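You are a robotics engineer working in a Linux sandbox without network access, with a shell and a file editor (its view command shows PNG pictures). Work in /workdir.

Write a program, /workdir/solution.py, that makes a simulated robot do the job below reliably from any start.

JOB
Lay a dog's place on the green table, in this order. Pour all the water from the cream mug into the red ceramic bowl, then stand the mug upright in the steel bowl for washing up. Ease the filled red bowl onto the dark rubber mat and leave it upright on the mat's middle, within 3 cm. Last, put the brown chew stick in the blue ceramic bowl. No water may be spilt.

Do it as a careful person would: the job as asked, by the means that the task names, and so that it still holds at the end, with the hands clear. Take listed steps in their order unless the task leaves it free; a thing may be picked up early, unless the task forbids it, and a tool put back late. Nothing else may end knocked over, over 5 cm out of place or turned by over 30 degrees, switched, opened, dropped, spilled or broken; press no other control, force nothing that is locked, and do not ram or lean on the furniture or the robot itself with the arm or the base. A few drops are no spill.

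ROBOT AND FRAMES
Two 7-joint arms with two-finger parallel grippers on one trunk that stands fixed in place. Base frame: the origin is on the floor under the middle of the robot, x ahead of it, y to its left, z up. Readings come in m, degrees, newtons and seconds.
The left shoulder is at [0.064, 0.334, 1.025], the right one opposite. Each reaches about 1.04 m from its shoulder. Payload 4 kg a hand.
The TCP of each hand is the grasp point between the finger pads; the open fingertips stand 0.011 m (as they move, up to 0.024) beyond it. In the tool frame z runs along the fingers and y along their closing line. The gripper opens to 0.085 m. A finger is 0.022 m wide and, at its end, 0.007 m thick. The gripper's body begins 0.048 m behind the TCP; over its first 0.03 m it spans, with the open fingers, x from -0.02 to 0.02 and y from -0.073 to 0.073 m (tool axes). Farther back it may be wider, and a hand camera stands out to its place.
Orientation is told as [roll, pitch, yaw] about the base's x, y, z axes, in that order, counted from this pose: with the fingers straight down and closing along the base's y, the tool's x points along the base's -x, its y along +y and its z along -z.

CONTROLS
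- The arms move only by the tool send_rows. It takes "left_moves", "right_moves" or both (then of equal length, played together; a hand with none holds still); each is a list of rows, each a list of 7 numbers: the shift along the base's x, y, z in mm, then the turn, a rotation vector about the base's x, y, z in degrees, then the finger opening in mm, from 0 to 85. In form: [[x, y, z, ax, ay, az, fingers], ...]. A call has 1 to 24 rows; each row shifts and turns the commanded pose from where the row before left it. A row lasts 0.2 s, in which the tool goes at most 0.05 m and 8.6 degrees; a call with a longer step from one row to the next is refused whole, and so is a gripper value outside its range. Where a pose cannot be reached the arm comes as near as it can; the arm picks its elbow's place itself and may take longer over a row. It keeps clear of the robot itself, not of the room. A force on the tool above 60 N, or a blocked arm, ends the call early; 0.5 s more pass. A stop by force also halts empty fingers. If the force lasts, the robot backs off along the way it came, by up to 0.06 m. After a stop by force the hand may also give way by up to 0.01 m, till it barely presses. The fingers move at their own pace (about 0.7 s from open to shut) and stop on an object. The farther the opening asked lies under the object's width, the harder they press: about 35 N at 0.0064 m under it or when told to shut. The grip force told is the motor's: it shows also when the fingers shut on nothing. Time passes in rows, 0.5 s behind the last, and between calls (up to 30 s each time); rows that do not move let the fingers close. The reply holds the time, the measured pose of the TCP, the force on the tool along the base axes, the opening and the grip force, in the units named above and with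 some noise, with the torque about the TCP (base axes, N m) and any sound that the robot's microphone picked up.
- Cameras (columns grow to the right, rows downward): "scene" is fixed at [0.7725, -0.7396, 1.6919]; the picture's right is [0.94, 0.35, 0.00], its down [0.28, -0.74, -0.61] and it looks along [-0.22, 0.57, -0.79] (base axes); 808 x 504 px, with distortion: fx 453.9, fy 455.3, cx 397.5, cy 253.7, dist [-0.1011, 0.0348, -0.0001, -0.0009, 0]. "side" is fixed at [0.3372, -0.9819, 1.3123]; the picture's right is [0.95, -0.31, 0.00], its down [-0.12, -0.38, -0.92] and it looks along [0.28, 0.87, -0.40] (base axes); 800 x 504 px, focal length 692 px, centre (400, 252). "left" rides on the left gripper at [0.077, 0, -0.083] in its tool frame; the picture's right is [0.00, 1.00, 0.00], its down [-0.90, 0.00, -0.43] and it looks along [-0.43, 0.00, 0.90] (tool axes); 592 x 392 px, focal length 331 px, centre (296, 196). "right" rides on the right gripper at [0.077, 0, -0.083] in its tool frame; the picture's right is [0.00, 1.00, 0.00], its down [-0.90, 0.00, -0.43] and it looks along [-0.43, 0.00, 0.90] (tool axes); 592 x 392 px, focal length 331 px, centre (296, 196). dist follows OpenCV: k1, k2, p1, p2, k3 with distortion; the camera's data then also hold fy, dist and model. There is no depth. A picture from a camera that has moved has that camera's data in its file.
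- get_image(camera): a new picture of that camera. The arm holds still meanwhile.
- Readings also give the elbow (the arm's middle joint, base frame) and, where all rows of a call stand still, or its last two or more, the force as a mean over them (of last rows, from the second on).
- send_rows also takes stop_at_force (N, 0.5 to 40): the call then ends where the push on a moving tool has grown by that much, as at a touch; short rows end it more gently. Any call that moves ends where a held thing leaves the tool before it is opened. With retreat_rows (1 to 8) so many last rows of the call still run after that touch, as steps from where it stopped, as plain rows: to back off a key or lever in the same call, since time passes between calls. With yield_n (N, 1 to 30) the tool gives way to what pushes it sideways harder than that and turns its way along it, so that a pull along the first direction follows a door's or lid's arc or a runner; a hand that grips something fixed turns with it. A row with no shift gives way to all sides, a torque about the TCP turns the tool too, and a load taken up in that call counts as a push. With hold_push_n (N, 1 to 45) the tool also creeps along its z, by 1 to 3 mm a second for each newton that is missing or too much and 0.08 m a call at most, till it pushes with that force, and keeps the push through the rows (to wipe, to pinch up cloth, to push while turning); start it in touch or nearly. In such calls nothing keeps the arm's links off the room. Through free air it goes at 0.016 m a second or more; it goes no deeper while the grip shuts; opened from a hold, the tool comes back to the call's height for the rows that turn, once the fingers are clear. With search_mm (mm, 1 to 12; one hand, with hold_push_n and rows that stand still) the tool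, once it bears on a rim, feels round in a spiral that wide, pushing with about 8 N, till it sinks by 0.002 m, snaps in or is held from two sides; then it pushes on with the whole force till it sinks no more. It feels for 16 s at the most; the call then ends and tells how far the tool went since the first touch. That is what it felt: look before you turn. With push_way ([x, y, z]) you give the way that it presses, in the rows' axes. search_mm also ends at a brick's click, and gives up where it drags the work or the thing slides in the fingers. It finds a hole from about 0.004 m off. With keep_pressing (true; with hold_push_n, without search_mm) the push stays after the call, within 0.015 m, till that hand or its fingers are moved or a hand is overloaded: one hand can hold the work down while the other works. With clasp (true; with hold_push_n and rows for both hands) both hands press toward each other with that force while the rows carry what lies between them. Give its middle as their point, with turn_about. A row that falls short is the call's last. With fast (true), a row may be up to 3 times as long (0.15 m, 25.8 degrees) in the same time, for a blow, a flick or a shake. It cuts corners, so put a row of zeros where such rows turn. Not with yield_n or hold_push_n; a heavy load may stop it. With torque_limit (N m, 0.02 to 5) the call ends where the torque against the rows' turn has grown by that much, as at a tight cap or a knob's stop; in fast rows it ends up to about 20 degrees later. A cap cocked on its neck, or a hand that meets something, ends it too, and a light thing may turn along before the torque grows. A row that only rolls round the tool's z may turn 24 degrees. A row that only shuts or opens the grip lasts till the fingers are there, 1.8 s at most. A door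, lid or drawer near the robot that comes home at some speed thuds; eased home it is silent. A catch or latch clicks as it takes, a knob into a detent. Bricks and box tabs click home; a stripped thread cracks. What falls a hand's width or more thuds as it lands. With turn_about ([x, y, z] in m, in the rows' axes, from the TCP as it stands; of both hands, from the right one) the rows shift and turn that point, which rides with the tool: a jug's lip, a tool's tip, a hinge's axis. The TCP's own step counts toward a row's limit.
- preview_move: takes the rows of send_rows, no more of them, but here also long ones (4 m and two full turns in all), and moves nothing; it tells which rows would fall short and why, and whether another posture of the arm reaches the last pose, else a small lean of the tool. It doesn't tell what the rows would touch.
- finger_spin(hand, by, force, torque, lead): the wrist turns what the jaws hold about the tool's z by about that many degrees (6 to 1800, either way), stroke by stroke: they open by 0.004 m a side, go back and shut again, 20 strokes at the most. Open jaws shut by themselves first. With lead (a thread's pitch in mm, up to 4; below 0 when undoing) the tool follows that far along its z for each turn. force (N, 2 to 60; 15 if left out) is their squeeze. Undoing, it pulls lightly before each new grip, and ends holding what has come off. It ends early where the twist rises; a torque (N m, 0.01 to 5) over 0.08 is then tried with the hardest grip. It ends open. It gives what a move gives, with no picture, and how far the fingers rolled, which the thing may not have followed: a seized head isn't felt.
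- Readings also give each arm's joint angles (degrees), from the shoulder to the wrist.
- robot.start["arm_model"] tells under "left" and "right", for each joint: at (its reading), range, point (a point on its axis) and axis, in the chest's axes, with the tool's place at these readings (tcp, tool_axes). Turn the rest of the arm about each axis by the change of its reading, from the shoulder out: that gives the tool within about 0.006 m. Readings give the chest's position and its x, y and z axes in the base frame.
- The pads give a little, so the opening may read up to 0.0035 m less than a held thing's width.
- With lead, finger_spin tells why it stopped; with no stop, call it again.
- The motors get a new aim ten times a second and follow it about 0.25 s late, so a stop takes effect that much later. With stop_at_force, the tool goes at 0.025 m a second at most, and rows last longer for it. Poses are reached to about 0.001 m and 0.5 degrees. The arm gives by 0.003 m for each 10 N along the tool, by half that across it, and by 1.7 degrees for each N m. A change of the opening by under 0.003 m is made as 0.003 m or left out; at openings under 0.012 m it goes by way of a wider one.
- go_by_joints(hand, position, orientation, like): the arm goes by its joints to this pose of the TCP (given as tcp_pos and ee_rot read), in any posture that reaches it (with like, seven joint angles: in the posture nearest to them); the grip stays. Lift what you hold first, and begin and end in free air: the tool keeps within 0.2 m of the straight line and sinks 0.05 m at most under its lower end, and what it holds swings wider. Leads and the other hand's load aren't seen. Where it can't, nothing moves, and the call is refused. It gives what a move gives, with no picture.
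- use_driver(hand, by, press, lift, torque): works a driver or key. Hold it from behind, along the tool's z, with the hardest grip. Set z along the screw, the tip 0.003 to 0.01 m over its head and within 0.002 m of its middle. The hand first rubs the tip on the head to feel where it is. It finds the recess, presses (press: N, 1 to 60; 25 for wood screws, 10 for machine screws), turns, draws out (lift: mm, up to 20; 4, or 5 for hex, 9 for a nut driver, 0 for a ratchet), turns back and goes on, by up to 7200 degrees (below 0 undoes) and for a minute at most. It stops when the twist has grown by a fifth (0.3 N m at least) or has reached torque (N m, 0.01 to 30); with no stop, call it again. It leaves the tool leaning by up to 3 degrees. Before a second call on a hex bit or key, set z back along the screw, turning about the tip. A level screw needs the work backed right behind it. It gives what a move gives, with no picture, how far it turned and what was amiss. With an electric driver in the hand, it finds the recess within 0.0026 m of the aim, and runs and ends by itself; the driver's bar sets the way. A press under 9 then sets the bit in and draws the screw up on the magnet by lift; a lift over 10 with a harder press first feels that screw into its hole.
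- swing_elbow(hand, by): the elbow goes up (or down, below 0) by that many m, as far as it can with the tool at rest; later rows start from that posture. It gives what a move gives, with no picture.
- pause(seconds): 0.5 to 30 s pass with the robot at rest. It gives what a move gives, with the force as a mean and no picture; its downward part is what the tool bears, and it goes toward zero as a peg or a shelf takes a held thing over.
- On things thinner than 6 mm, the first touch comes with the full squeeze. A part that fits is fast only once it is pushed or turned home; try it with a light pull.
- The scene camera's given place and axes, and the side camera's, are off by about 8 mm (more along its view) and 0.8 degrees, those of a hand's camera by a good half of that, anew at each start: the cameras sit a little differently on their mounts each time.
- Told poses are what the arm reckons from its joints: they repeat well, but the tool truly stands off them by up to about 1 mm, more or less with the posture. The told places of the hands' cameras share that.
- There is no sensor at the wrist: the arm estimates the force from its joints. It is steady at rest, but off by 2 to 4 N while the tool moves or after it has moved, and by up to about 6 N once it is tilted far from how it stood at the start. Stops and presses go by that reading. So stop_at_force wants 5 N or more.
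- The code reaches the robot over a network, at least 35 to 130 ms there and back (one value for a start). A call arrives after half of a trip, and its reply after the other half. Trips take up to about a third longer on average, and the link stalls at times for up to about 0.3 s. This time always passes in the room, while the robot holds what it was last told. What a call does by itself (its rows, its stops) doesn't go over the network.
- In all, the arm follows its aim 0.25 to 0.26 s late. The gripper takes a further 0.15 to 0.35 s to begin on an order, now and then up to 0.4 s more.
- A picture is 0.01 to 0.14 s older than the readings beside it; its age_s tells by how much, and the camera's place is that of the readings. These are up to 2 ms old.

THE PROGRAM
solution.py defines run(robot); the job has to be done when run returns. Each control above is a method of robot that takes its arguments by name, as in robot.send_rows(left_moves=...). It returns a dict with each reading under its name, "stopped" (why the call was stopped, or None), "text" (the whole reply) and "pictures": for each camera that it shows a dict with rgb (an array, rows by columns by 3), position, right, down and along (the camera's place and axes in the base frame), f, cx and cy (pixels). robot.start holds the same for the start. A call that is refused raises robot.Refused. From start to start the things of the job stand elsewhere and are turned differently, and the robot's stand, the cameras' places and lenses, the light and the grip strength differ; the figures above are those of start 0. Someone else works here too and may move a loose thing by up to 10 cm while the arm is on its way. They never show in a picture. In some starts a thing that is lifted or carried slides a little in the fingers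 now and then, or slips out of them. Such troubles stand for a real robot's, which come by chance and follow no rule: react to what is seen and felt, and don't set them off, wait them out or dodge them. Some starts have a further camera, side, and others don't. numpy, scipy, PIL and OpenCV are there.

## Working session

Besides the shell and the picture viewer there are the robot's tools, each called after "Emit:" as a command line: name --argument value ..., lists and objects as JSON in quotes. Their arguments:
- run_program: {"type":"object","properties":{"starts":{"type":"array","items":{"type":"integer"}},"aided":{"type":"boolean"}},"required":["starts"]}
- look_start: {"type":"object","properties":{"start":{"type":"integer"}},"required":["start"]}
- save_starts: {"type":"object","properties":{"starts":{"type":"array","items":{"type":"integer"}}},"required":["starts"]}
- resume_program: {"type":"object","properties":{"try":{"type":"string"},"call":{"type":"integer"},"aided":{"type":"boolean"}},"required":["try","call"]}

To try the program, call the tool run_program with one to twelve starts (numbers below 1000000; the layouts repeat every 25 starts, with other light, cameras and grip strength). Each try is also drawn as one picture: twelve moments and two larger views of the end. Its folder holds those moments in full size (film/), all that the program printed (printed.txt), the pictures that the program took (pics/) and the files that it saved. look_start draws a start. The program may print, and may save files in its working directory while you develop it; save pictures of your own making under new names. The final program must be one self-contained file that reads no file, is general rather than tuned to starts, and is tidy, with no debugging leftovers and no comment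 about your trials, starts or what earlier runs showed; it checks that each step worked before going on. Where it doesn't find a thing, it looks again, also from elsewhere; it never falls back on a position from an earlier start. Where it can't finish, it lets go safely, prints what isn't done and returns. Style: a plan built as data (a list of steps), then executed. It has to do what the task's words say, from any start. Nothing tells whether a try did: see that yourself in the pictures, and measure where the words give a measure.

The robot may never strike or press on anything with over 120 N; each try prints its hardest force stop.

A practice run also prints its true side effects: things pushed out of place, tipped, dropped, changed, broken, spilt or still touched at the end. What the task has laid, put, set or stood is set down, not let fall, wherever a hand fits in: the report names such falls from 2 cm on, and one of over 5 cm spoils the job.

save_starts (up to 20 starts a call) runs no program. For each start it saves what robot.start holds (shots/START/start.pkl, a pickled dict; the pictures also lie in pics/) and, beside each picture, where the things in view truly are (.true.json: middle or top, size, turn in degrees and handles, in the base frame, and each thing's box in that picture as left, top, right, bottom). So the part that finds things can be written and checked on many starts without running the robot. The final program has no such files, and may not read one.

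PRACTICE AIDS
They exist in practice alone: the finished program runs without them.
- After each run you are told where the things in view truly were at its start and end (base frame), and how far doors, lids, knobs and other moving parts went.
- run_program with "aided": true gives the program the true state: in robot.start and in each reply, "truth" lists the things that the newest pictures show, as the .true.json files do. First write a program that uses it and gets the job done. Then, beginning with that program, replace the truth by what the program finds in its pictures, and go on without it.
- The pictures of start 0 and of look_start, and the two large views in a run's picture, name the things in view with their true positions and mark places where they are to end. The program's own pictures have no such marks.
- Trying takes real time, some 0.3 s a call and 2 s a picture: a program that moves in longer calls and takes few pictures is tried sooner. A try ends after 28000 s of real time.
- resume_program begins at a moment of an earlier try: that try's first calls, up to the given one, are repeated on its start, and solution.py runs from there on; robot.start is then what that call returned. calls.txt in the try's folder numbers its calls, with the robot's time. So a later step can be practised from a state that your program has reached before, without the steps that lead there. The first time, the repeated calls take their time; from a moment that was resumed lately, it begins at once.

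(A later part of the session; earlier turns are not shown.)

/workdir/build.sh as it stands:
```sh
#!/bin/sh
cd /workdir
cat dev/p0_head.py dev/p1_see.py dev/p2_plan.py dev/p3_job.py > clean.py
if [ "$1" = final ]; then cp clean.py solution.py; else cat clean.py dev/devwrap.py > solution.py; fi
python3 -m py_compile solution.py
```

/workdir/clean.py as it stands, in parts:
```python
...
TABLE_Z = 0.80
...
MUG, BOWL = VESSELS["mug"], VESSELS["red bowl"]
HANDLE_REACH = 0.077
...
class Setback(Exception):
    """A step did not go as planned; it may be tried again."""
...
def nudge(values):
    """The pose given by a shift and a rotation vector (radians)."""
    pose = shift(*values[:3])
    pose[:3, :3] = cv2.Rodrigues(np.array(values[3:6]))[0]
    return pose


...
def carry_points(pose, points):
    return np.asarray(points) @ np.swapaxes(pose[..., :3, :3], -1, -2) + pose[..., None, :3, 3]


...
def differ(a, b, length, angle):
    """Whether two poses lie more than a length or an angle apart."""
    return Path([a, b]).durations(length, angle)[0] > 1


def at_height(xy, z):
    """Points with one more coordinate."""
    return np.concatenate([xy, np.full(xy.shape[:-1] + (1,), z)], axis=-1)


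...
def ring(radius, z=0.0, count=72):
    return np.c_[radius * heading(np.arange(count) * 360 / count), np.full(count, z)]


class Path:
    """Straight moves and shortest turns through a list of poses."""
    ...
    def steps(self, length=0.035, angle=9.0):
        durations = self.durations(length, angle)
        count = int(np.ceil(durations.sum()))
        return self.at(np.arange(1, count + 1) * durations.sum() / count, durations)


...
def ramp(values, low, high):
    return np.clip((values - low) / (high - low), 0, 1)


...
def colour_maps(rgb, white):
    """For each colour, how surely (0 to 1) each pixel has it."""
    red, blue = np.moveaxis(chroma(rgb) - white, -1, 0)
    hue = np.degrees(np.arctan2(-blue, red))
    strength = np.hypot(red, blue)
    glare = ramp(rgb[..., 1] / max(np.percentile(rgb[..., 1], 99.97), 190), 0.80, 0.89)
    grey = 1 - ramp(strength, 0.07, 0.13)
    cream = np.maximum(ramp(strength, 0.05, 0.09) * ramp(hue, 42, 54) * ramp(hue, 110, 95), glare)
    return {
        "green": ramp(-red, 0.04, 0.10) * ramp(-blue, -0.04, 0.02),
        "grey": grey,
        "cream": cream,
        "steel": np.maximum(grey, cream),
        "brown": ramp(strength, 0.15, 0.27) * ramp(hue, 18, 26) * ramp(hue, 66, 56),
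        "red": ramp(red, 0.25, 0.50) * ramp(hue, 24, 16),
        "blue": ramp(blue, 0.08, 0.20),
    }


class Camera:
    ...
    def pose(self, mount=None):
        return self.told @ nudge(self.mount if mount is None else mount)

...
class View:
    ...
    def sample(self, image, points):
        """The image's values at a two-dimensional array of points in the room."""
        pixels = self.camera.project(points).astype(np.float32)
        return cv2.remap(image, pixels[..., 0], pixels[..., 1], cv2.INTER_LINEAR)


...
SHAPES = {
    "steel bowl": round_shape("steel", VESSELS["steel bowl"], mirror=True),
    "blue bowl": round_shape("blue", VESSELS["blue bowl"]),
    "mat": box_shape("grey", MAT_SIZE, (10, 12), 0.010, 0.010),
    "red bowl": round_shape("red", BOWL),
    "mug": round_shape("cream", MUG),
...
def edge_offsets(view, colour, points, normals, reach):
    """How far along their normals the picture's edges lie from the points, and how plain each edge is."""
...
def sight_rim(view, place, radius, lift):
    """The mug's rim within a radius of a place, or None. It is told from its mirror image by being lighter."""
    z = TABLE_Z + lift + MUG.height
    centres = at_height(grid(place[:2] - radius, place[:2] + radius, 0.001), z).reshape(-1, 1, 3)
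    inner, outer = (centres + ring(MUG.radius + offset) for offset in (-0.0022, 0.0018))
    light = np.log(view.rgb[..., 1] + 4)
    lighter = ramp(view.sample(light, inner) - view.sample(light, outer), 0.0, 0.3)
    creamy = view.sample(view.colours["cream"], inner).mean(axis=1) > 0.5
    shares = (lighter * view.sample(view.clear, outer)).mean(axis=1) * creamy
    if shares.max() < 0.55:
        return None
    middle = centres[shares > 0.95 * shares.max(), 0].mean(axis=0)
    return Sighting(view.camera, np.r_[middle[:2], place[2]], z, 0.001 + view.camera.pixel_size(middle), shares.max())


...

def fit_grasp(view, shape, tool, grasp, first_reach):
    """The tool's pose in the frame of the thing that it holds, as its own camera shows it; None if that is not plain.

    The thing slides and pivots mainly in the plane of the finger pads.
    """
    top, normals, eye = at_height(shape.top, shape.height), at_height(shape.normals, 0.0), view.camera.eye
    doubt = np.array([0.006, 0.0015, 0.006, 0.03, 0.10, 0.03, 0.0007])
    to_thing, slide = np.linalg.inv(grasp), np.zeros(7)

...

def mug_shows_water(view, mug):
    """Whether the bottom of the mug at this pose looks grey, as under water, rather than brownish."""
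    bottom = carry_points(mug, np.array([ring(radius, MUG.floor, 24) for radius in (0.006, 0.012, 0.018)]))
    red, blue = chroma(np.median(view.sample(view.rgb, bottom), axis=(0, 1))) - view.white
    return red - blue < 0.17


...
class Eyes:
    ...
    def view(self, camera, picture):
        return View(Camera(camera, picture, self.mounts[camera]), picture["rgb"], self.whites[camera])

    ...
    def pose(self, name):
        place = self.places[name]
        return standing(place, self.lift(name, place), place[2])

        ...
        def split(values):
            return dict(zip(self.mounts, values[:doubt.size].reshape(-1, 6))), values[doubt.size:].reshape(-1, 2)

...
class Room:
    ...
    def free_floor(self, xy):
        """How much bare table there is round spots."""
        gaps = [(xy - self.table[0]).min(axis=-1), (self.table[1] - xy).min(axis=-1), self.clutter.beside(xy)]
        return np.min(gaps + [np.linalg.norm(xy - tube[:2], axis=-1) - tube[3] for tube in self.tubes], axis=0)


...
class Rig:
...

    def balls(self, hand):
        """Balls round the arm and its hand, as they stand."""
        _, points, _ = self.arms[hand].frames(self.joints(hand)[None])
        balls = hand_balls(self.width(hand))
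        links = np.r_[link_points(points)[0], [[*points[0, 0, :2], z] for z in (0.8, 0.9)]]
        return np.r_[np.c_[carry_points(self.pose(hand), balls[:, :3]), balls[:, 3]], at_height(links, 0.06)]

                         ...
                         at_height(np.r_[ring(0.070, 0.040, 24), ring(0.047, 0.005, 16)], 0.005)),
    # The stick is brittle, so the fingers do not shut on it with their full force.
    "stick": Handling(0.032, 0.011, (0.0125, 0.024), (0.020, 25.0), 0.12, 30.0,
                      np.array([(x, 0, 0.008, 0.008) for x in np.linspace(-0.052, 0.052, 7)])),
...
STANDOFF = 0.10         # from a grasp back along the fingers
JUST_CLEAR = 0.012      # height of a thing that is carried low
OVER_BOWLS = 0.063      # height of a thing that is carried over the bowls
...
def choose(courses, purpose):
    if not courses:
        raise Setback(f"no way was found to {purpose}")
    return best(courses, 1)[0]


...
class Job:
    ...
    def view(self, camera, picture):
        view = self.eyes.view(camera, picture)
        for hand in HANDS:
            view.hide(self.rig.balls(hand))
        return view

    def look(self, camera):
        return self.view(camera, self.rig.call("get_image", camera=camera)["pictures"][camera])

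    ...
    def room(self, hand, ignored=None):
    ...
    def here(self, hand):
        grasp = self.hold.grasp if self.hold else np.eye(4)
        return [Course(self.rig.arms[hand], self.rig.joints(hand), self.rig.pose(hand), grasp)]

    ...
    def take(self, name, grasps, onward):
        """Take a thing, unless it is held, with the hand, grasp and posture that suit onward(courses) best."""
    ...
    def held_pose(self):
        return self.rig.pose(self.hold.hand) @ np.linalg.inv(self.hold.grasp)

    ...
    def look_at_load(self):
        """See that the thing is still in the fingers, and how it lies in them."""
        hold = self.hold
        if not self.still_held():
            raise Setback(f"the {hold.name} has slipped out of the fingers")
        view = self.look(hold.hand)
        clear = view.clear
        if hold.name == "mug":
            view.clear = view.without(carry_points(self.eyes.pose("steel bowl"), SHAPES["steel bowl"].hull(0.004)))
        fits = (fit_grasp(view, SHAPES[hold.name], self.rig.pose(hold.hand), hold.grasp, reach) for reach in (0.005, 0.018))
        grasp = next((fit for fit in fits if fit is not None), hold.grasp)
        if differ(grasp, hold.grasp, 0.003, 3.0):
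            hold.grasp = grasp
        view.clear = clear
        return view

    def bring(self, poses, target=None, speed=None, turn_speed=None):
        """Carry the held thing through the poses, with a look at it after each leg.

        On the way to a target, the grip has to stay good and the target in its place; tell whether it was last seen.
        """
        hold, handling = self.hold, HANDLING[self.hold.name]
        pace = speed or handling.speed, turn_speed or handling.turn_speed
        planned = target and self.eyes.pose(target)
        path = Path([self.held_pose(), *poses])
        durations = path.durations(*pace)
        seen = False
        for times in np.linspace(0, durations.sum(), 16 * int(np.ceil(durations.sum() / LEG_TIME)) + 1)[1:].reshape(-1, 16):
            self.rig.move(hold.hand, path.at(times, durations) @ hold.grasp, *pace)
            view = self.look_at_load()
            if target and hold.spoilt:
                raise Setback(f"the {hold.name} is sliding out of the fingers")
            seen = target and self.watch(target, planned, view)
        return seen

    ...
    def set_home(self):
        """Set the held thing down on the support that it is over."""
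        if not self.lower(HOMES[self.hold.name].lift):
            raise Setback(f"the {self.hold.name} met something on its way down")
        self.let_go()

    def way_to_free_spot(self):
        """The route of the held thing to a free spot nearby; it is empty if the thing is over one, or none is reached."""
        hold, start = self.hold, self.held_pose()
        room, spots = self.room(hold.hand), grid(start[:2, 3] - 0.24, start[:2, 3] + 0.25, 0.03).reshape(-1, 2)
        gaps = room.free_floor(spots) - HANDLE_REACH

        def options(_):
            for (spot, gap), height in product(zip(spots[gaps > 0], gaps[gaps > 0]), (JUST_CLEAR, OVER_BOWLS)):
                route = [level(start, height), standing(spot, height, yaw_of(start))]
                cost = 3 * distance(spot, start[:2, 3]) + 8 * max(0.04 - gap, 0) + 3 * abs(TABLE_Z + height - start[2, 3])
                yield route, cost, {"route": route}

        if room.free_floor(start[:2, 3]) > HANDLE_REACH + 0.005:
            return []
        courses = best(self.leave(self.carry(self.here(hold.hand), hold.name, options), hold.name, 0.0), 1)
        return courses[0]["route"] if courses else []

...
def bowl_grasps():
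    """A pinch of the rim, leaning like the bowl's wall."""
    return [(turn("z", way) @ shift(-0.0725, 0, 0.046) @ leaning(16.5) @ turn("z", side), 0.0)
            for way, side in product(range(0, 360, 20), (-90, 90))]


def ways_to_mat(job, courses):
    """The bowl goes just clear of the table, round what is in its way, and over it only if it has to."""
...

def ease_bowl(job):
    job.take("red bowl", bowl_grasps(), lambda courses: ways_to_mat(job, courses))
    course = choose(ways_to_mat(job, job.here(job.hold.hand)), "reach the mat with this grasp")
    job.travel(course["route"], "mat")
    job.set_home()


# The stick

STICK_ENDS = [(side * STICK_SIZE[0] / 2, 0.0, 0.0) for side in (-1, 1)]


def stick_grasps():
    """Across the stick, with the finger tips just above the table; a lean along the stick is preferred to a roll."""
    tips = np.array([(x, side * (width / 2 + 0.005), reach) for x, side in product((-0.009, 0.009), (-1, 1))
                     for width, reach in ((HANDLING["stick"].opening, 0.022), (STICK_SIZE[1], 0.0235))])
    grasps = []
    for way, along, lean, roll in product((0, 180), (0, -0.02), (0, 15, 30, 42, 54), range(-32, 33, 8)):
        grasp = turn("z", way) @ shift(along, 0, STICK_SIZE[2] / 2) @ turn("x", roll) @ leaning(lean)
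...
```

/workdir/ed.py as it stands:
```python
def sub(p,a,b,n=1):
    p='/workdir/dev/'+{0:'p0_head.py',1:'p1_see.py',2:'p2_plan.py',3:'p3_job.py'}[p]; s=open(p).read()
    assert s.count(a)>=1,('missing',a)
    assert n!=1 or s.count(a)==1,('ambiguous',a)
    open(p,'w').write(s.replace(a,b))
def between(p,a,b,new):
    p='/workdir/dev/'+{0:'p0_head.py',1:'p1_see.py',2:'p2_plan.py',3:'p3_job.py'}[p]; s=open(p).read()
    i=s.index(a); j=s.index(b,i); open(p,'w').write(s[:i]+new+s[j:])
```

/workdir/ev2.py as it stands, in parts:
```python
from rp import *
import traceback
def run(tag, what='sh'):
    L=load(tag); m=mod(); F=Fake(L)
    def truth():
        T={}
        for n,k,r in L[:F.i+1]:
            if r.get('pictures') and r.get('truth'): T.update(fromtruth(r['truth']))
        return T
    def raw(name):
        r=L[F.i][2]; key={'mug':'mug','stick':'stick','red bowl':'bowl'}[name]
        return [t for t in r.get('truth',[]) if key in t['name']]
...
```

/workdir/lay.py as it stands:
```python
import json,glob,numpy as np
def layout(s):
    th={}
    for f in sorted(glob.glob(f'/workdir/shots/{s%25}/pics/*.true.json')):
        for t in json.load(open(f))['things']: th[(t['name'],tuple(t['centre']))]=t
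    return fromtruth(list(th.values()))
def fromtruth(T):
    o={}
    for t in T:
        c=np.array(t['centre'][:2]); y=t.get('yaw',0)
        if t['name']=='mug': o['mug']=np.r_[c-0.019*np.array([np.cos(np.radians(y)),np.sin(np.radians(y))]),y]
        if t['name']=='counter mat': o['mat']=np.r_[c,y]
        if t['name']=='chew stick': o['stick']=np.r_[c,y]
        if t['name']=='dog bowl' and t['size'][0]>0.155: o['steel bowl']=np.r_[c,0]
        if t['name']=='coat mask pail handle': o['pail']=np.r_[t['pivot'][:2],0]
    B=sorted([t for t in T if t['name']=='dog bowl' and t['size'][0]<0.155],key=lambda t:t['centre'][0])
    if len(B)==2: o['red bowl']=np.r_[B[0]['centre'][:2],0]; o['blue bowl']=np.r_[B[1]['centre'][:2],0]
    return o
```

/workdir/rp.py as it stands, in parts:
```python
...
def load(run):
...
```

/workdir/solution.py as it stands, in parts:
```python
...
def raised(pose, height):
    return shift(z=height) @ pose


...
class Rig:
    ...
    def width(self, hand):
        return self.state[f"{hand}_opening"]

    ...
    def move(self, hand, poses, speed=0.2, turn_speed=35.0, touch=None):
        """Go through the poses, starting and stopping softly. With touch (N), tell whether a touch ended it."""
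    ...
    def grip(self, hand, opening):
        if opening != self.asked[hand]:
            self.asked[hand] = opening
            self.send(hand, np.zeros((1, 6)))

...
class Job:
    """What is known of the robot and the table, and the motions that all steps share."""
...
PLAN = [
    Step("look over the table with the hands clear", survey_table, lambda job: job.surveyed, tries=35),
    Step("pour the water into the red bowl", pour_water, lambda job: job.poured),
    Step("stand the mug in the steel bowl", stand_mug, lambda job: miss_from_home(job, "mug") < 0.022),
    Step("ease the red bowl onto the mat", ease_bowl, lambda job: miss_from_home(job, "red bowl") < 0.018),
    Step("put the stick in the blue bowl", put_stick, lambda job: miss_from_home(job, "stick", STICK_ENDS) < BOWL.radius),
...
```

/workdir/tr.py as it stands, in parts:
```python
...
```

```bash
cd /workdir && cp clean.py old/clean_018.py && cat ed.py && cat > e1.py <<'E'
from ed import *
sub('p1_see','''    """For each colour, how surely (0 to 1) each pixel has it."""''','''    """For each colour, how surely (0 to 1) each pixel has it; and the logarithm of its light."""''')
sub('p1_see','''        "blue": ramp(blue, 0.08, 0.20),
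''','''        "blue": ramp(blue, 0.08, 0.20),
        "light": np.log(rgb[..., 1] + 4),
''')
sub('p1_see','''    light = np.log(view.rgb[..., 1] + 4)
''','''    light = view.colours["light"]
''')
between('p1_see','def fit_grasp(','def mug_shows_water','''def fit_grasp(view, edges, pivot, tool, grasp, first_reach):
    """The tool's pose in the frame of the thing that it holds, as its own camera shows it; None if that is not plain.

    edges lists (colour, points, normals) in the thing's frame. The thing slides mainly in the plane
    of the finger pads, and may have turned in it by about `pivot` (radians).
    """
    marks, normals = (np.concatenate([edge[part] for edge in edges]) for part in (1, 2))
    owners = np.concatenate([[colour] * len(points) for colour, points, _ in edges])
    doubt = np.array([0.006, 0.0015, 0.006, 0.03, pivot, 0.03, 0.0007])
    eye, to_thing, slide = view.camera.eye, np.linalg.inv(grasp), np.zeros(7)

    def outline(values):
        return carry_points(tool @ nudge(values) @ to_thing, marks + values[6] * normals)

    for reach in np.geomspace(first_reach, 0.002, 3):
        axes = (tool @ nudge(slide) @ to_thing)[:3, :3]
        points, outward = outline(slide), normals @ axes.T
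        offsets, plain = np.hstack([edge_offsets(view, colour, points[owners == colour], outward[owners == colour], reach)
                                    for colour, _, _ in edges])
        planes = np.cross(points + offsets[:, None] * outward - eye, np.cross(axes[:, 2], outward))
        planes /= np.linalg.norm(planes, axis=1, keepdims=True)

        def gaps(values):
            return ((outline(values) - eye) * planes).sum(axis=1)

        def misses(values):
            scaled = gaps(values) / (reach / 4)
            return np.r_[plain * scaled / np.sqrt(1 + scaled ** 2) * reach / 0.002, values / doubt]

        slide = least_squares(misses, slide, x_scale=doubt, max_nfev=30).x
    fitting = (plain > 0.5) & (np.abs(gaps(slide)) < 0.001)
    visible = view.sample(view.clear, points[None])[0] > 0.99
    return grasp @ np.linalg.inv(nudge(slide)) if fitting.sum() > max(9, 0.55 * visible.sum()) else None


''')
between('p3_job','''        view = self.look(hold.hand)
        clear = view.clear''','''    def bring(''','''        view, shape, tool = self.look(hold.hand), SHAPES[hold.name], self.rig.pose(hold.hand)
        edges, pivot = [(shape.colour, at_height(shape.top, shape.height), at_height(shape.normals, 0.0))], 0.10
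        if hold.name == "mug" and self.poured:
            edges.append(("light", ring(0.035, MUG.floor, 24), -ring(1.0, count=24)))
        elif hold.name == "mug":
            pivot = 0.02    # only the mug's dark floor shows how it has pivoted, and the water hides that
        fits = (fit_grasp(view, edges, pivot, tool, hold.grasp, reach) for reach in (0.005, 0.018))
        grasp = next((fit for fit in fits if fit is not None), hold.grasp)
        if differ(grasp, hold.grasp, 0.003, 3.0):
            hold.grasp = grasp
        return view

''')
sub('p3_job','JUST_CLEAR = 0.012 ','JUST_CLEAR = 0.017 ')
sub('p3_job','''    def balls(self, hand):
        """Balls round the arm''','''    def upward_force(self, hand):
        return self.state[f"{hand}_wrist_force"][2]

    def balls(self, hand):
        """Balls round the arm''')
sub('p3_job','''it is empty if the thing is over one, or none is reached."""''','''it is empty if the thing is at one, or none is reached."""''')
sub('p3_job','''        if room.free_floor(start[:2, 3]) > HANDLE_REACH + 0.005:
''','''        if start[2, 3] < TABLE_Z + JUST_CLEAR + 0.005 or room.free_floor(start[:2, 3]) > HANDLE_REACH + 0.005:
''')
between('p3_job','def ease_bowl(job):','# The stick\n','''def ease_bowl(job):
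    """In short legs, since a bowl that has slid down onto the table would shove the mat along."""
    job.take("red bowl", bowl_grasps(), lambda courses: ways_to_mat(job, courses))
    hand = job.hold.hand
    course = choose(ways_to_mat(job, job.here(hand)), "reach the mat with this grasp")
    forces = [job.rig.upward_force(hand)]
    for stop in Path([job.held_pose(), *course["route"]]).steps(0.022, 6.0):
        try:
            job.bring([stop], "mat")
        except Moved as moved:
            raise Setback(f"{moved}, perhaps by the red bowl") from moved
        forces.append(job.rig.upward_force(hand))
        if forces[-1] > np.median(forces[:-1]) + 3.5:
            raise Setback("the red bowl no longer hangs free")
    job.set_home()


''')
E
python3 e1.py && ./build.sh && python3 tr.py 18_36 120 140 stick
```

```text
def sub(p,a,b,n=1):
    p='/workdir/dev/'+{0:'p0_head.py',1:'p1_see.py',2:'p2_plan.py',3:'p3_job.py'}[p]; s=open(p).read()
    assert s.count(a)>=1,('missing',a)
    assert n!=1 or s.count(a)==1,('ambiguous',a)
    open(p,'w').write(s.replace(a,b))
def between(p,a,b,new):
    p='/workdir/dev/'+{0:'p0_head.py',1:'p1_see.py',2:'p2_plan.py',3:'p3_job.py'}[p]; s=open(p).read()
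    i=s.index(a); j=s.index(b,i); open(p,'w').write(s[:i]+new+s[j:])Traceback (most recent call last):
  File "/workdir/e1.py", line 2, in <module>
    sub('p1_see','''    """For each colour, how surely (0 to 1) each pixel has it."""''','''    """For each colour, how surely (0 to 1) each pixel has it; and the logarithm of its light."""''')
    ~~~^^^^^^^^^^^^^^^^^^^^^^^^^^^^^^^^^^^^^^^^^^^^^^^^^^^^^^^^^^^^^^^^^^^^^^^^^^^^^^^^^^^^^^^^^^^^^^^^^^^^^^^^^^^^^^^^^^^^^^^^^^^^^^^^^^^^^^^^^^^^^^^^^^^^^^^^^^^^^^^^^^^^^^^^^^^^^^^^^^^^^^^^^^
  File "/workdir/ed.py", line 2, in sub
    p='/workdir/dev/'+{0:'p0_head.py',1:'p1_see.py',2:'p2_plan.py',3:'p3_job.py'}[p]; s=open(p).read()
                      ~~~~~~~~~~~~~~~~~~~~~~~~~~~~~~~~~~~~~~~~~~~~~~~~~~~~~~~~~~~^^^
KeyError: 'p1_see'
```

```bash
cd /workdir && sed -i "s/'p1_see'/1/g; s/'p3_job'/3/g" e1.py && python3 e1.py && ./build.sh && python3 tr.py 18_36 120 140 stick; python3 - <<'E'
import sys; sys.path.insert(0,'/workdir')
from rp import *
L=load('18_36')
for i in range(112,135):
    n,k,r=L[i]
    if n!='get_image': print(i,n,r.get('right_joint angles'),r.get('left_joint angles'),[l for l in r['text'].split('\n') if 'short' in l or 'reach' in l or 'limit' in l][:2])
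print(L[0][2]['arm_model']['right']['range'])
E
```

```text
120 img right [([0.752, -0.194, 0.807], -115.0, 0, [0.799, 0.815])]
121 send r 6 ask 32 t250 [0.7484, -0.2041, 0.8455] [0.2, 15.2, -114.8] F [0.6, -1.0, 0.4] w 0.0316 g 0.0 
122 img right [([0.752, -0.194, 0.807], -115.0, 0, [0.799, 0.815])]
123 send r 6 ask 32 t252 [0.7486, -0.1985, 0.8278] [0.0, 14.8, -115.8] F [0.0, -0.6, 1.0] w 0.0316 g 0.1 
124 img right [([0.752, -0.194, 0.807], -115.0, 0, [0.799, 0.815])]
125 send r 1 ask 11 t254 [0.7486, -0.1986, 0.8283] [0.1, 14.8, -115.8] F [-0.4, -0.9, 1.1] w 0.0151 g 12.6 
126 send r 8 ask 11 t256 [0.7491, -0.1989, 0.84] [0.1, 14.8, -115.7] F [0.1, -0.9, -0.5] w 0.0151 g 12.2 
127 img right [([0.752, -0.194, 0.819], -116.0, 0, [0.811, 0.827])]
128 send r 6 ask 11 t258 [0.7485, -0.1987, 0.8915] [0.1, 14.8, -115.7] F [0.5, -1.0, 0.5] w 0.0151 g 11.6 
129 img right [([0.751, -0.194, 0.871], -116.0, 0, [0.863, 0.879])]
130 img scene [([0.751, -0.194, 0.871], -116.0, 0, [0.863, 0.879])]
131 send r 11 ask 11 t262 [0.7725, -0.032, 0.8929] [0.2, 11.0, -143.0] F [0.0, -1.2, 0.3] w 0.0151 g 11.3 
132 send r 10 ask 11 t265 [0.7422, -0.1805, 0.8916] [0.4, 10.4, -143.0] F [0.3, -1.0, 0.5] w 0.0151 g 12.2 
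133 img right [([0.745, -0.178, 0.871], -143.0, 4, [0.858, 0.883])]
134 send r 14 ask 11 t268 [0.7424, -0.1806, 0.8401] [0.6, 10.8, -142.9] F [0.4, 0.0, 1.6] w 0.0151 g 11.8 
135 send r 12 ask 11 t271 [0.7426, -0.1806, 0.8304] [0.4, 10.8, -143.0] F [0.5, -0.8, 2.5] w 0.0151 g 11.3 stopped in row 12 (right hand)
136 send r 1 ask 32 t273 [0.7426, -0.1806, 0.8302] [0.4, 10.8, -143.0] F [0.5, -0.6, 1.3] w 0.0325 g 0.0 
137 send r 12 ask 32 t276 [0.727, -0.1917, 0.9285] [0.4, 10.8, -143.0] F [0.3, -1.0, 0.0] w 0.0325 g 0.0 
138 send r 10 ask 32 t278 [0.6327, -0.192, 1.0895] [0.3, 10.7, -143.1] F [0.3, -0.4, -0.1] w 0.0325 g 0.1 
139 go_b r   t284 [0.2996, -0.5179, 1.2196] [-0.1, 9.9, 179.8] F [0.1, -1.2, 0.2] w 0.0325 g 0.0 
140 send r 1 ask 85 t285 [0.2996, -0.5184, 1.2198] [-0.1, 9.9, 179.9] F [-0.8, 0.3, -0.2] w 0.0851 g 0.0 
112 go_by_joints [-23.2, -6.3, 18.9, 81.0, -4.7, 97.3, 41.3] [-25.0, -5.8, 17.7, 80.6, -5.1, 97.7, 42.0] []
113 go_by_joints [-23.0, 54.7, -91.2, 54.2, 53.6, 97.4, 26.4] [-25.0, -5.8, 17.7, 80.6, -5.1, 97.7, 42.0] []
114 send_rows [-16.3, 70.8, -83.3, 46.0, 63.2, 86.0, 34.4] [-25.0, -5.8, 17.7, 80.6, -5.1, 97.7, 42.0] []
115 send_rows [-16.3, 70.7, -83.2, 46.0, 63.2, 86.1, 34.4] [-25.0, -5.8, 17.7, 80.6, -5.1, 97.7, 42.0] []
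117 send_rows [-15.8, 73.2, -81.6, 47.1, 63.5, 83.0, 33.8] [-25.0, -5.8, 17.7, 80.6, -5.1, 97.7, 42.0] []
119 send_rows [-15.7, 75.4, -82.0, 48.3, 65.5, 81.3, 32.8] [-25.0, -5.8, 17.7, 80.6, -5.1, 97.7, 42.0] []
121 send_rows [-15.5, 76.8, -80.9, 49.1, 66.1, 79.0, 32.9] [-25.0, -5.8, 17.7, 80.6, -5.1, 97.7, 42.0] []
123 send_rows [-14.8, 77.8, -79.6, 49.5, 66.4, 77.5, 31.5] [-25.0, -5.8, 17.7, 80.6, -5.1, 97.7, 42.0] []
125 send_rows [-14.8, 77.8, -79.6, 49.5, 66.4, 77.5, 31.4] [-25.0, -5.8, 17.7, 80.6, -5.1, 97.7, 42.0] []
126 send_rows [-14.6, 76.8, -79.7, 48.7, 65.7, 78.4, 31.8] [-25.0, -5.8, 17.7, 80.6, -5.1, 97.7, 42.0] []
128 send_rows [-13.3, 73.3, -81.5, 44.7, 64.3, 83.6, 33.2] [-25.0, -5.8, 17.7, 80.6, -5.1, 97.7, 42.0] []
131 send_rows [21.7, 77.3, -70.1, 1.2, 67.4, 91.6, 13.8] [-25.0, -5.8, 17.7, 80.6, -5.1, 97.7, 42.0] ['right hand out of reach, approached as far as the arm can: row 10 (row 10: joint 4 at its end (1 is at the shoulder); short by 0.006 m and 1.0 degrees)']
132 send_rows [-9.0, 69.5, -73.7, 47.8, 64.4, 81.9, 0.7] [-25.0, -5.8, 17.7, 80.6, -5.1, 97.7, 42.0] []
134 send_rows [-10.3, 72.4, -71.1, 52.7, 65.6, 75.7, -1.8] [-25.0, -5.8, 17.7, 80.6, -5.1, 97.7, 42.0] []
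[[-175.0, 175.0], [-126.0, 126.0], [-175.0, 175.0], [2.0, 145.0], [-175.0, 175.0], [-117.0, 117.0], [-175.0, 175.0]]
```

```bash
cd /workdir && sed -i "s#m=mod(); F=Fake(L)#m=mod(os.environ.get('M','/workdir/clean.py')); F=Fake(L)#; s#^import traceback#import traceback,os#" ev2.py && (M=/workdir/old/clean_018.py python3 ev2.py h 18_4 18_28 18_29 18_31 18_34 | grep "stick\|==" > v/s1.txt & M=/workdir/old/clean_018.py python3 ev2.py h 18_32 18_33 18_35 18_36 18_38 | grep "stick\|==" > v/s2.txt; wait); cat v/s1.txt v/s2.txt
```

```text
== 18_4
   123 stick est [-0.4 -1.8  0.4] first [-0.4 -1.8  0.4] tilt 0.0 true 2 
   125 stick est [-1.2 -1.   0.5] first [-1.2 -1.   0.5] tilt 0.0 true 2 
   128 stick est [-1.1 -1.4  0.3] first [-1.1 -1.4  0.3] tilt 0.3 true 2 
== 18_28
   121 stick est [-0.8  0.3 -0.8] first [-0.8  0.3 -0.8] tilt 0.0 true 8 
   123 stick est [-0.5 -0.3 -0.2] first [-0.5 -0.3 -0.2] tilt 0.0 true 8 
   125 stick est [ 0.5 -1.8 -2.9] first [-0.7  0.4 -0.5] tilt 2.0 true 8 *
== 18_29
   125 stick est [-0.  -1.2 -0.8] first [-0.  -1.2 -0.8] tilt 0.1 true 9 
   127 stick est [ 0.6 -0.8 -0.1] first [ 0.6 -0.8 -0.1] tilt 0.1 true 9 
   130 stick est [-0.3 -1.1 -0. ] first [-0.3 -1.1 -0. ] tilt 0.1 true 9 
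== 18_31
   156 stick est [-0.9  0.1 -0.9] first [-0.9  0.1 -0.9] tilt 0.1 true 8 
   158 stick est [-1.3  0.4 -1. ] first [-1.3  0.4 -1. ] tilt 0.1 true 8 
   160 stick est [-0.8  0.2 -0.5] first [-0.8  0.2 -0.5] tilt 0.1 true 8 
== 18_34
   123 stick est [ 1.2 -0.1  0.4] first [ 1.2 -0.1  0.4] tilt 0.0 true 0 
   125 stick est [1.  0.  2.5] first [1.  0.  2.5] tilt 0.1 true 0 
   127 stick est [ 1.  -0.2  3.8] first [ 1.  -0.2  3.8] tilt 0.1 true 0 
== 18_32
   165 stick est [-1.8 -0.1  0.4] first [-1.8 -0.1  0.4] tilt 0.0 true 0 
   167 stick est [-1.8 -0.6  0.8] first [-1.8 -0.6  0.8] tilt 0.0 true 0 
   169 stick est [-1.7 -0.7 -0. ] first [-1.7 -0.7 -0. ] tilt 0.1 true 0 
== 18_33
   177 stick est [0.9 0.8 0.8] first [0.9 0.8 0.8] tilt 0.0 true 0 
   179 stick est [0.5 0.  0.5] first [0.5 0.  0.5] tilt 0.0 true 0 
   182 stick est [0.6 0.7 0.9] first [0.6 0.7 0.9] tilt 0.2 true 0 
== 18_35
   120 stick est [0.1 0.1 0.8] first [0.1 0.1 0.8] tilt 0.0 true 4 
   122 stick est [0.3 0.1 0.2] first [0.3 0.1 0.2] tilt 0.0 true 4 
   125 stick est [1.1 0.2 0.7] first [1.1 0.2 0.7] tilt 0.4 true 4 
== 18_36
   127 stick est [ 0.4 -1.1  0.7] first [ 0.4 -1.1  0.7] tilt 0.0 true 0 
   129 stick est [ 0.3  0.3 -1. ] first [ 0.8 -0.9  0.2] tilt 4.2 true 0 *
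   133 stick est [ 0.8 -0.4 -1.3] first [ 0.7 -1.7 -0. ] tilt 0.2 true 4 
   167 stick est [-0.4 -0.1  0.7] first [-0.4 -0.1  0.7] tilt 0.0 true 0 
   169 stick est [ 0.5 -0.7  2.3] first [ 0.5 -0.7  2.3] tilt 0.0 true 0 
   171 stick est [-0.5 -0.7  2.1] first [-0.5 -0.7  2.1] tilt 0.1 true 0 
== 18_38
   119 stick est [-2.2  0.1  1.8] first [ 0.3  0.4 -0.3] tilt 2.6 true 7 *
   121 stick est [-2.7 -0.1  1.9] first [-0.2  0.1 -0.2] tilt 0.1 true 8 
   124 stick est [-2.3  0.7  2.4] first [0.1 0.8 0.3] tilt 0.1 true 8 
```

Emit:
run_program --starts '[32,33,38,17,18,29]' --aided true

```text
start 32: the program ran to its end; ended at 325 s after 179 calls; force stops 0; side effects: none; picture: runs/019_start32/film.png
truly, at the start (base frame, m): mug middle [0.441, -0.283, 0.847], turned 15.0 degrees; dog bowl middle [0.62, -0.186, 0.822], turned 180.0 degrees; dog bowl middle [0.702, 0.062, 0.824], turned -94.0 degrees; counter mat middle [0.51, 0.044, 0.801], turned -90.0 degrees; chew stick middle [0.82, -0.254, 0.807], turned -167.0 degrees; dog bowl middle [0.862, -0.127, 0.822], turned 8.0 degrees; coat mask pail handle middle [0.579, 0.239, 0.937], turned to 42.3 degrees (shut -100.0, open 100.0)
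truly, at the end (base frame, m): mug middle [0.715, 0.068, 0.851], turned 35.0 degrees; dog bowl middle [0.513, 0.046, 0.824], turned 175.0 degrees; dog bowl middle [0.702, 0.062, 0.824], turned -94.0 degrees; counter mat middle [0.51, 0.044, 0.801], turned -90.0 degrees; chew stick middle [0.862, -0.127, 0.824], turned -167.0 degrees; dog bowl middle [0.862, -0.127, 0.822], turned 8.0 degrees; bath front flap middle [0.328, -0.591, 0.801], turned to -0.0 degrees (shut 0.0, open 88.0)
truly, parts that move: coat mask pail handle turns from -100 (shut) to 100 (open) degrees: 42.3 at the start, 42.3 to 42.3 on the way, 42.3 at the end; bath front flap turns from 0 (shut) to 88 (open) degrees: -0 at the start, -0 to -0 on the way, -0 at the end; coat balm pail handle turns from -100 (shut) to 100 (open) degrees: 100 at the start, 100 to 100 on the way, 100 at the end
[0] look  [14] pour  [43] stand [52] look  [66] ease  [81]   slide red bowl 7.7 mm 1.7 deg
[126] look  [141] put t [164] look  [179] the d real 546 s, cpu 26 s, 290 MB

start 33: the program ran to its end; ended at 393 s after 209 calls; force stops 0; side effects: none; picture: runs/019_start33/film.png
truly, at the start (base frame, m): mug middle [0.381, -0.231, 0.847], turned -135.0 degrees; dog bowl middle [0.542, -0.11, 0.822], turned 180.0 degrees; dog bowl middle [0.652, 0.14, 0.824], turned 180.0 degrees; counter mat middle [0.432, 0.12, 0.801], turned -90.0 degrees; chew stick middle [0.684, -0.217, 0.807], turned 126.0 degrees; dog bowl middle [0.773, -0.028, 0.822], turned 90.0 degrees; coat mask pail handle middle [0.501, 0.315, 0.937], turned to 42.3 degrees (shut -100.0, open 100.0); coat mask pail middle [0.487, 0.35, 0.856], turned -158.0 degrees; folding grooming table middle [0.57, 0.14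, 0.4], turned 180.0 degrees; coat balm pail handle middle [0.793, 0.304, 0.904], turned to 100.0 degrees (shut -100.0, open 100.0)
truly, at the end (base frame, m): mug middle [0.665, 0.137, 0.851], turned -14.0 degrees; dog bowl middle [0.433, 0.123, 0.824], turned -176.0 degrees; dog bowl middle [0.652, 0.14, 0.824], turned 180.0 degrees; counter mat middle [0.432, 0.12, 0.801], turned -90.0 degrees; chew stick middle [0.772, -0.029, 0.824], turned 139.0 degrees; dog bowl middle [0.773, -0.028, 0.822], turned 90.0 degrees; coat mask pail handle middle [0.501, 0.315, 0.937], turned to 42.3 degrees (shut -100.0, open 100.0); bath front flap middle [0.378, -0.591, 0.801], turned to -0.0 degrees (shut 0.0, open 88.0)
truly, parts that move: coat mask pail handle turns from -100 (shut) to 100 (open) degrees: 42.3 at the start, 42.3 to 42.3 on the way, 42.3 at the end; coat balm pail handle turns from -100 (shut) to 100 (open) degrees: 100 at the start, 100 to 100 on the way, 100 at the end; bath front flap turns from 0 (shut) to 88 (open) degrees: -0 at the start, -0 to -0 on the way, -0 at the end
[0] look  [14] pour  [44] stand [49]   slide mug 4.3 mm 0.6 deg
[56] look  [70] ease  [87]   slide red bowl 3.6 mm 0.9 deg
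[132] look  [147] put t [154]   setback: the stick has been moved
[154] look  [169] put t [190]   slide stick 3.3 mm 1.3 deg
[194] look  [209] the d real 646 s, cpu 34 s, 293 MB

start 38: the program ran to its end; ended at 389 s after 205 calls; force stops 0; side effects: none; picture: runs/019_start38/film.png
truly, at the start (base frame, m): mug middle [0.423, -0.12, 0.847], turned 176.0 degrees; dog bowl middle [0.578, -0.16, 0.822], turned 180.0 degrees; dog bowl middle [0.703, 0.083, 0.824], turned 74.0 degrees; counter mat middle [0.468, 0.07, 0.801], turned -90.0 degrees; chew stick middle [0.786, -0.283, 0.807], turned 71.0 degrees; dog bowl middle [0.743, -0.107, 0.822], turned -1.0 degrees; coat mask pail handle middle [0.537, 0.265, 0.937], turned to 42.3 degrees (shut -100.0, open 100.0); coat mask pail middle [0.523, 0.3, 0.856], turned -158.0 degrees
truly, at the end (base frame, m): mug middle [0.69, 0.082, 0.851], turned 178.0 degrees; dog bowl middle [0.47, 0.07, 0.824], turned -175.0 degrees; dog bowl middle [0.703, 0.083, 0.824], turned 74.0 degrees; counter mat middle [0.468, 0.07, 0.801], turned -90.0 degrees; chew stick middle [0.746, -0.107, 0.824], turned 68.0 degrees; dog bowl middle [0.743, -0.107, 0.822], turned -1.0 degrees; bath front flap middle [0.378, -0.641, 0.801], turned to -0.0 degrees (shut 0.0, open 88.0); coat mask pail handle middle [0.537, 0.265, 0.937], turned to 42.3 degrees (shut -100.0, open 100.0)
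truly, parts that move: coat mask pail handle turns from -100 (shut) to 100 (open) degrees: 42.3 at the start, 42.3 to 42.3 on the way, 42.3 at the end; bath front flap turns from 0 (shut) to 88 (open) degrees: -0 at the start, -0 to -0 on the way, -0 at the end; coat balm pail handle turns from -100 (shut) to 100 (open) degrees: 100 at the start, 100 to 100 on the way, 100 at the end
[0] look  [14] pour  [43] stand [45]   slide mug 3.1 mm 4.1 deg
[52] look  [66] ease  [81]   slide red bowl 3.8 mm 0.8 deg
[118] look  [133] put t [148]   slide stick 3.5 mm 2.5 deg
[149]   stop: stopped in row 5 (right hand): the held thing left the tool; the commanded pose is now the measured one
[149]   setback: stopped in row 5 (right hand): the held thing left the tool; the commanded pose is now the measured one
[149] look  [166] put t [181]   slide stick 4.0 mm 2.3 deg
[190] look  [205] the d real 602 s, cpu 31 s, 299 MB

start 17: the program ran to its end; ended at 359 s after 186 calls; force stops 0; side effects: none; picture: runs/019_start17/film.png
truly, at the start (base frame, m): mug middle [0.455, -0.156, 0.847], turned -101.0 degrees; dog bowl middle [0.61, -0.12, 0.822], turned -92.0 degrees; dog bowl middle [0.73, 0.17, 0.824], turned 180.0 degrees; counter mat middle [0.51, 0.15, 0.801], turned -90.0 degrees; chew stick middle [0.848, -0.188, 0.807], turned 143.0 degrees; dog bowl middle [0.826, -0.035, 0.822], turned 18.0 degrees; coat mask pail handle middle [0.579, 0.345, 0.937], turned to 42.3 degrees (shut -100.0, open 100.0); coat mask pail middle [0.565, 0.38, 0.856], turned -158.0 degrees; folding grooming table middle [0.648, 0.17, 0.4], turned 180.0 degrees
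truly, at the end (base frame, m): mug middle [0.724, 0.154, 0.851], turned -107.0 degrees; dog bowl middle [0.511, 0.148, 0.824], turned -97.0 degrees; dog bowl middle [0.73, 0.17, 0.824], turned 180.0 degrees; counter mat middle [0.51, 0.15, 0.801], turned -90.0 degrees; chew stick middle [0.824, -0.036, 0.824], turned 158.0 degrees; dog bowl middle [0.825, -0.035, 0.822], turned 19.0 degrees; coat mask pail handle middle [0.579, 0.345, 0.937], turned to 42.3 degrees (shut -100.0, open 100.0); bath front flap middle [0.328, -0.641, 0.801], turned to -0.0 degrees (shut 0.0, open 88.0)
truly, parts that move: coat mask pail handle turns from -100 (shut) to 100 (open) degrees: 42.3 at the start, 42.3 to 42.3 on the way, 42.3 at the end; bath front flap turns from 0 (shut) to 88 (open) degrees: -0 at the start, -0 to -0 on the way, -0 at the end; coat balm pail handle turns from -100 (shut) to 100 (open) degrees: 100 at the start, 100 to 100 on the way, 100 at the end
[0] look  [14] pour  [42]   slide mug 3.0 mm 0.1 deg
[45] stand [58] look  [72] ease  [122]   slide red bowl 4.9 mm 1.8 deg
[132] look  [147] put t [171] look  [186] the d real 595 s, cpu 33 s, 304 MB

start 18: the program ran to its end; ended at 433 s after 222 calls; force stops 0; side effects: none; picture: runs/019_start18/film.png
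truly, at the start (base frame, m): mug middle [0.384, -0.18, 0.847], turned 180.0 degrees; dog bowl middle [0.544, -0.246, 0.822], turned -94.0 degrees; dog bowl middle [0.682, 0.09, 0.824], turned 180.0 degrees; counter mat middle [0.462, 0.07, 0.801], turned -90.0 degrees; chew stick middle [0.659, -0.066, 0.807], turned -90.0 degrees; dog bowl middle [0.787, -0.112, 0.822], turned -108.0 degrees; coat mask pail handle middle [0.531, 0.265, 0.937], turned to 42.3 degrees (shut -100.0, open 100.0); coat mask pail middle [0.517, 0.3, 0.856], turned -158.0 degrees; folding grooming table middle [0.6, 0.09, 0.4], turned 180.0 degrees; coat balm pail handle middle [0.823, 0.254, 0.904], turned to 100.0 degrees (shut -100.0, open 100.0)
truly, at the end (base frame, m): mug middle [0.67, 0.096, 0.851], turned 157.0 degrees; dog bowl middle [0.463, 0.069, 0.824], turned -86.0 degrees; dog bowl middle [0.682, 0.09, 0.824], turned 180.0 degrees; counter mat middle [0.462, 0.07, 0.801], turned -90.0 degrees; chew stick middle [0.787, -0.112, 0.824], turned -120.0 degrees; dog bowl middle [0.787, -0.111, 0.822], turned -109.0 degrees; bath front flap middle [0.328, -0.641, 0.801], turned to -0.0 degrees (shut 0.0, open 88.0); coat mask pail handle middle [0.531, 0.265, 0.937], turned to 42.3 degrees (shut -100.0, open 100.0)
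truly, parts that move: coat mask pail handle turns from -100 (shut) to 100 (open) degrees: 42.3 at the start, 42.3 to 42.3 on the way, 42.3 at the end; coat balm pail handle turns from -100 (shut) to 100 (open) degrees: 100 at the start, 100 to 100 on the way, 100 at the end; bath front flap turns from 0 (shut) to 88 (open) degrees: -0 at the start, -0 to -0 on the way, -0 at the end
[0] look  [14] pour  [34]   slide mug 6.2 mm 0.1 deg
[44] stand [46]   slide mug 2.8 mm 5.7 deg
[50]   slide mug 4.2 mm 1.5 deg
[50]   setback: the mug is sliding out of the fingers
[50] look  [54]   slide mug 5.4 mm 4.2 deg
[72] stand [97] look  [111] ease  [126]   slide red bowl 3.5 mm 0.7 deg
[169] look  [184] put t [203]   slide stick 2.4 mm 3.3 deg
[207] look  [222] the d real 755 s, cpu 36 s, 302 MB

start 29: the program ran to its end; ended at 331 s after 178 calls; force stops 0; side effects: none; picture: runs/019_start29/film.png
truly, at the start (base frame, m): mug middle [0.428, -0.062, 0.847], turned -90.0 degrees; dog bowl middle [0.591, -0.041, 0.822], turned -1.0 degrees; dog bowl middle [0.73, 0.186, 0.824], turned 180.0 degrees; counter mat middle [0.51, 0.166, 0.801], turned -90.0 degrees; chew stick middle [0.799, -0.157, 0.807], turned -102.0 degrees; dog bowl middle [0.8, 0.016, 0.822], turned 180.0 degrees; coat mask pail handle middle [0.579, 0.361, 0.937], turned to 42.3 degrees (shut -100.0, open 100.0); coat mask pail middle [0.565, 0.396, 0.856], turned -158.0 degrees; folding grooming table middle [0.648, 0.186, 0.4], turned 180.0 degrees
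truly, at the end (base frame, m): mug middle [0.734, 0.172, 0.851], turned -76.0 degrees; dog bowl middle [0.512, 0.164, 0.824], turned 0.0 degrees; dog bowl middle [0.73, 0.186, 0.824], turned 180.0 degrees; counter mat middle [0.51, 0.166, 0.801], turned -90.0 degrees; chew stick middle [0.8, 0.017, 0.824], turned -132.0 degrees; dog bowl middle [0.8, 0.016, 0.822], turned 180.0 degrees; coat mask pail handle middle [0.579, 0.361, 0.937], turned to 42.3 degrees (shut -100.0, open 100.0); bath front flap middle [0.328, -0.641, 0.801], turned to -0.0 degrees (shut 0.0, open 88.0)
truly, parts that move: coat mask pail handle turns from -100 (shut) to 100 (open) degrees: 42.3 at the start, 42.3 to 42.3 on the way, 42.3 at the end; bath front flap turns from 0 (shut) to 88 (open) degrees: -0 at the start, -0 to -0 on the way, -0 at the end; coat balm pail handle turns from -100 (shut) to 100 (open) degrees: 100 at the start, 100 to 100 on the way, 100 at the end
[0] look  [14] pour  [28]   slide mug 3.4 mm 0.1 deg
[44] stand [46]   slide mug 3.3 mm 1.1 deg
[56] look  [70] ease  [87]   slide red bowl 3.2 mm 0.7 deg
[124] look  [139] put t [163] look  [178] the d real 528 s, cpu 28 s, 289 MB
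```

```bash
cd /workdir && cat dev/hook_pour.py; cat > dev/hook_bowl.py <<'E'


def dev_hooks():
    import os
    start = int(os.getcwd().split('start')[-1].split('_')[0].split('/')[0])
    leg, slide = {0: (1, 17), 1: (2, 17), 2: (3, 17), 3: (2, 15), 4: (4, 17), 5: (3, 15), 6: (6, 17), 7: (1, 13)}[start % 8]
    del PLAN[4]
    del PLAN[1:3]
    count = [0]
    _bring = Job.bring
    def bring(job, poses, target=None, **kw):
        if target == "mat":
            count[0] += 1
            if count[0] == leg:
                rig, hand = job.rig, job.hold.hand
                here = rig.pose(hand)
                rest = (17 - slide) / 1000
                if rest: rig.move(hand, [raised(here, -0.017)], 0.02)
                rig.grip(hand, 0.012)
                if rest: rig.move(hand, [raised(here, -rest)], 0.02)
                rig.grip(hand, 0.0)
                if rest: rig.move(hand, [here], 0.02)
                print('  EMULATED slip of %d mm before leg %d, width %.4f' % (slide, leg, rig.width(hand)))
        return _bring(job, poses, target, **kw)
    Job.bring = bring
E
./build.sh && cat dev/hook_bowl.py >> solution.py
```

```text
def dev_hooks():
    import os
    n = int(os.getcwd().split('start')[-1].split('/')[0]) if 'start' in os.getcwd() else None
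    print('  cwd', os.getcwd())
    if n is not None:
        globals()['POUR_RATE'] = (14.0, 22.0, 33.0)[n % 3]
    print('  rate', POUR_RATE)
    del PLAN[3:]
    oc = Rig.call
    def call(self, control, **kw):
        r = oc(self, control, **kw)
        if control == 'pause':
            for h in HANDS:
                if self.pose(h)[2, 3] < 1.0: oc(self, 'get_image', camera=h)
        return r
    Rig.call = call
```

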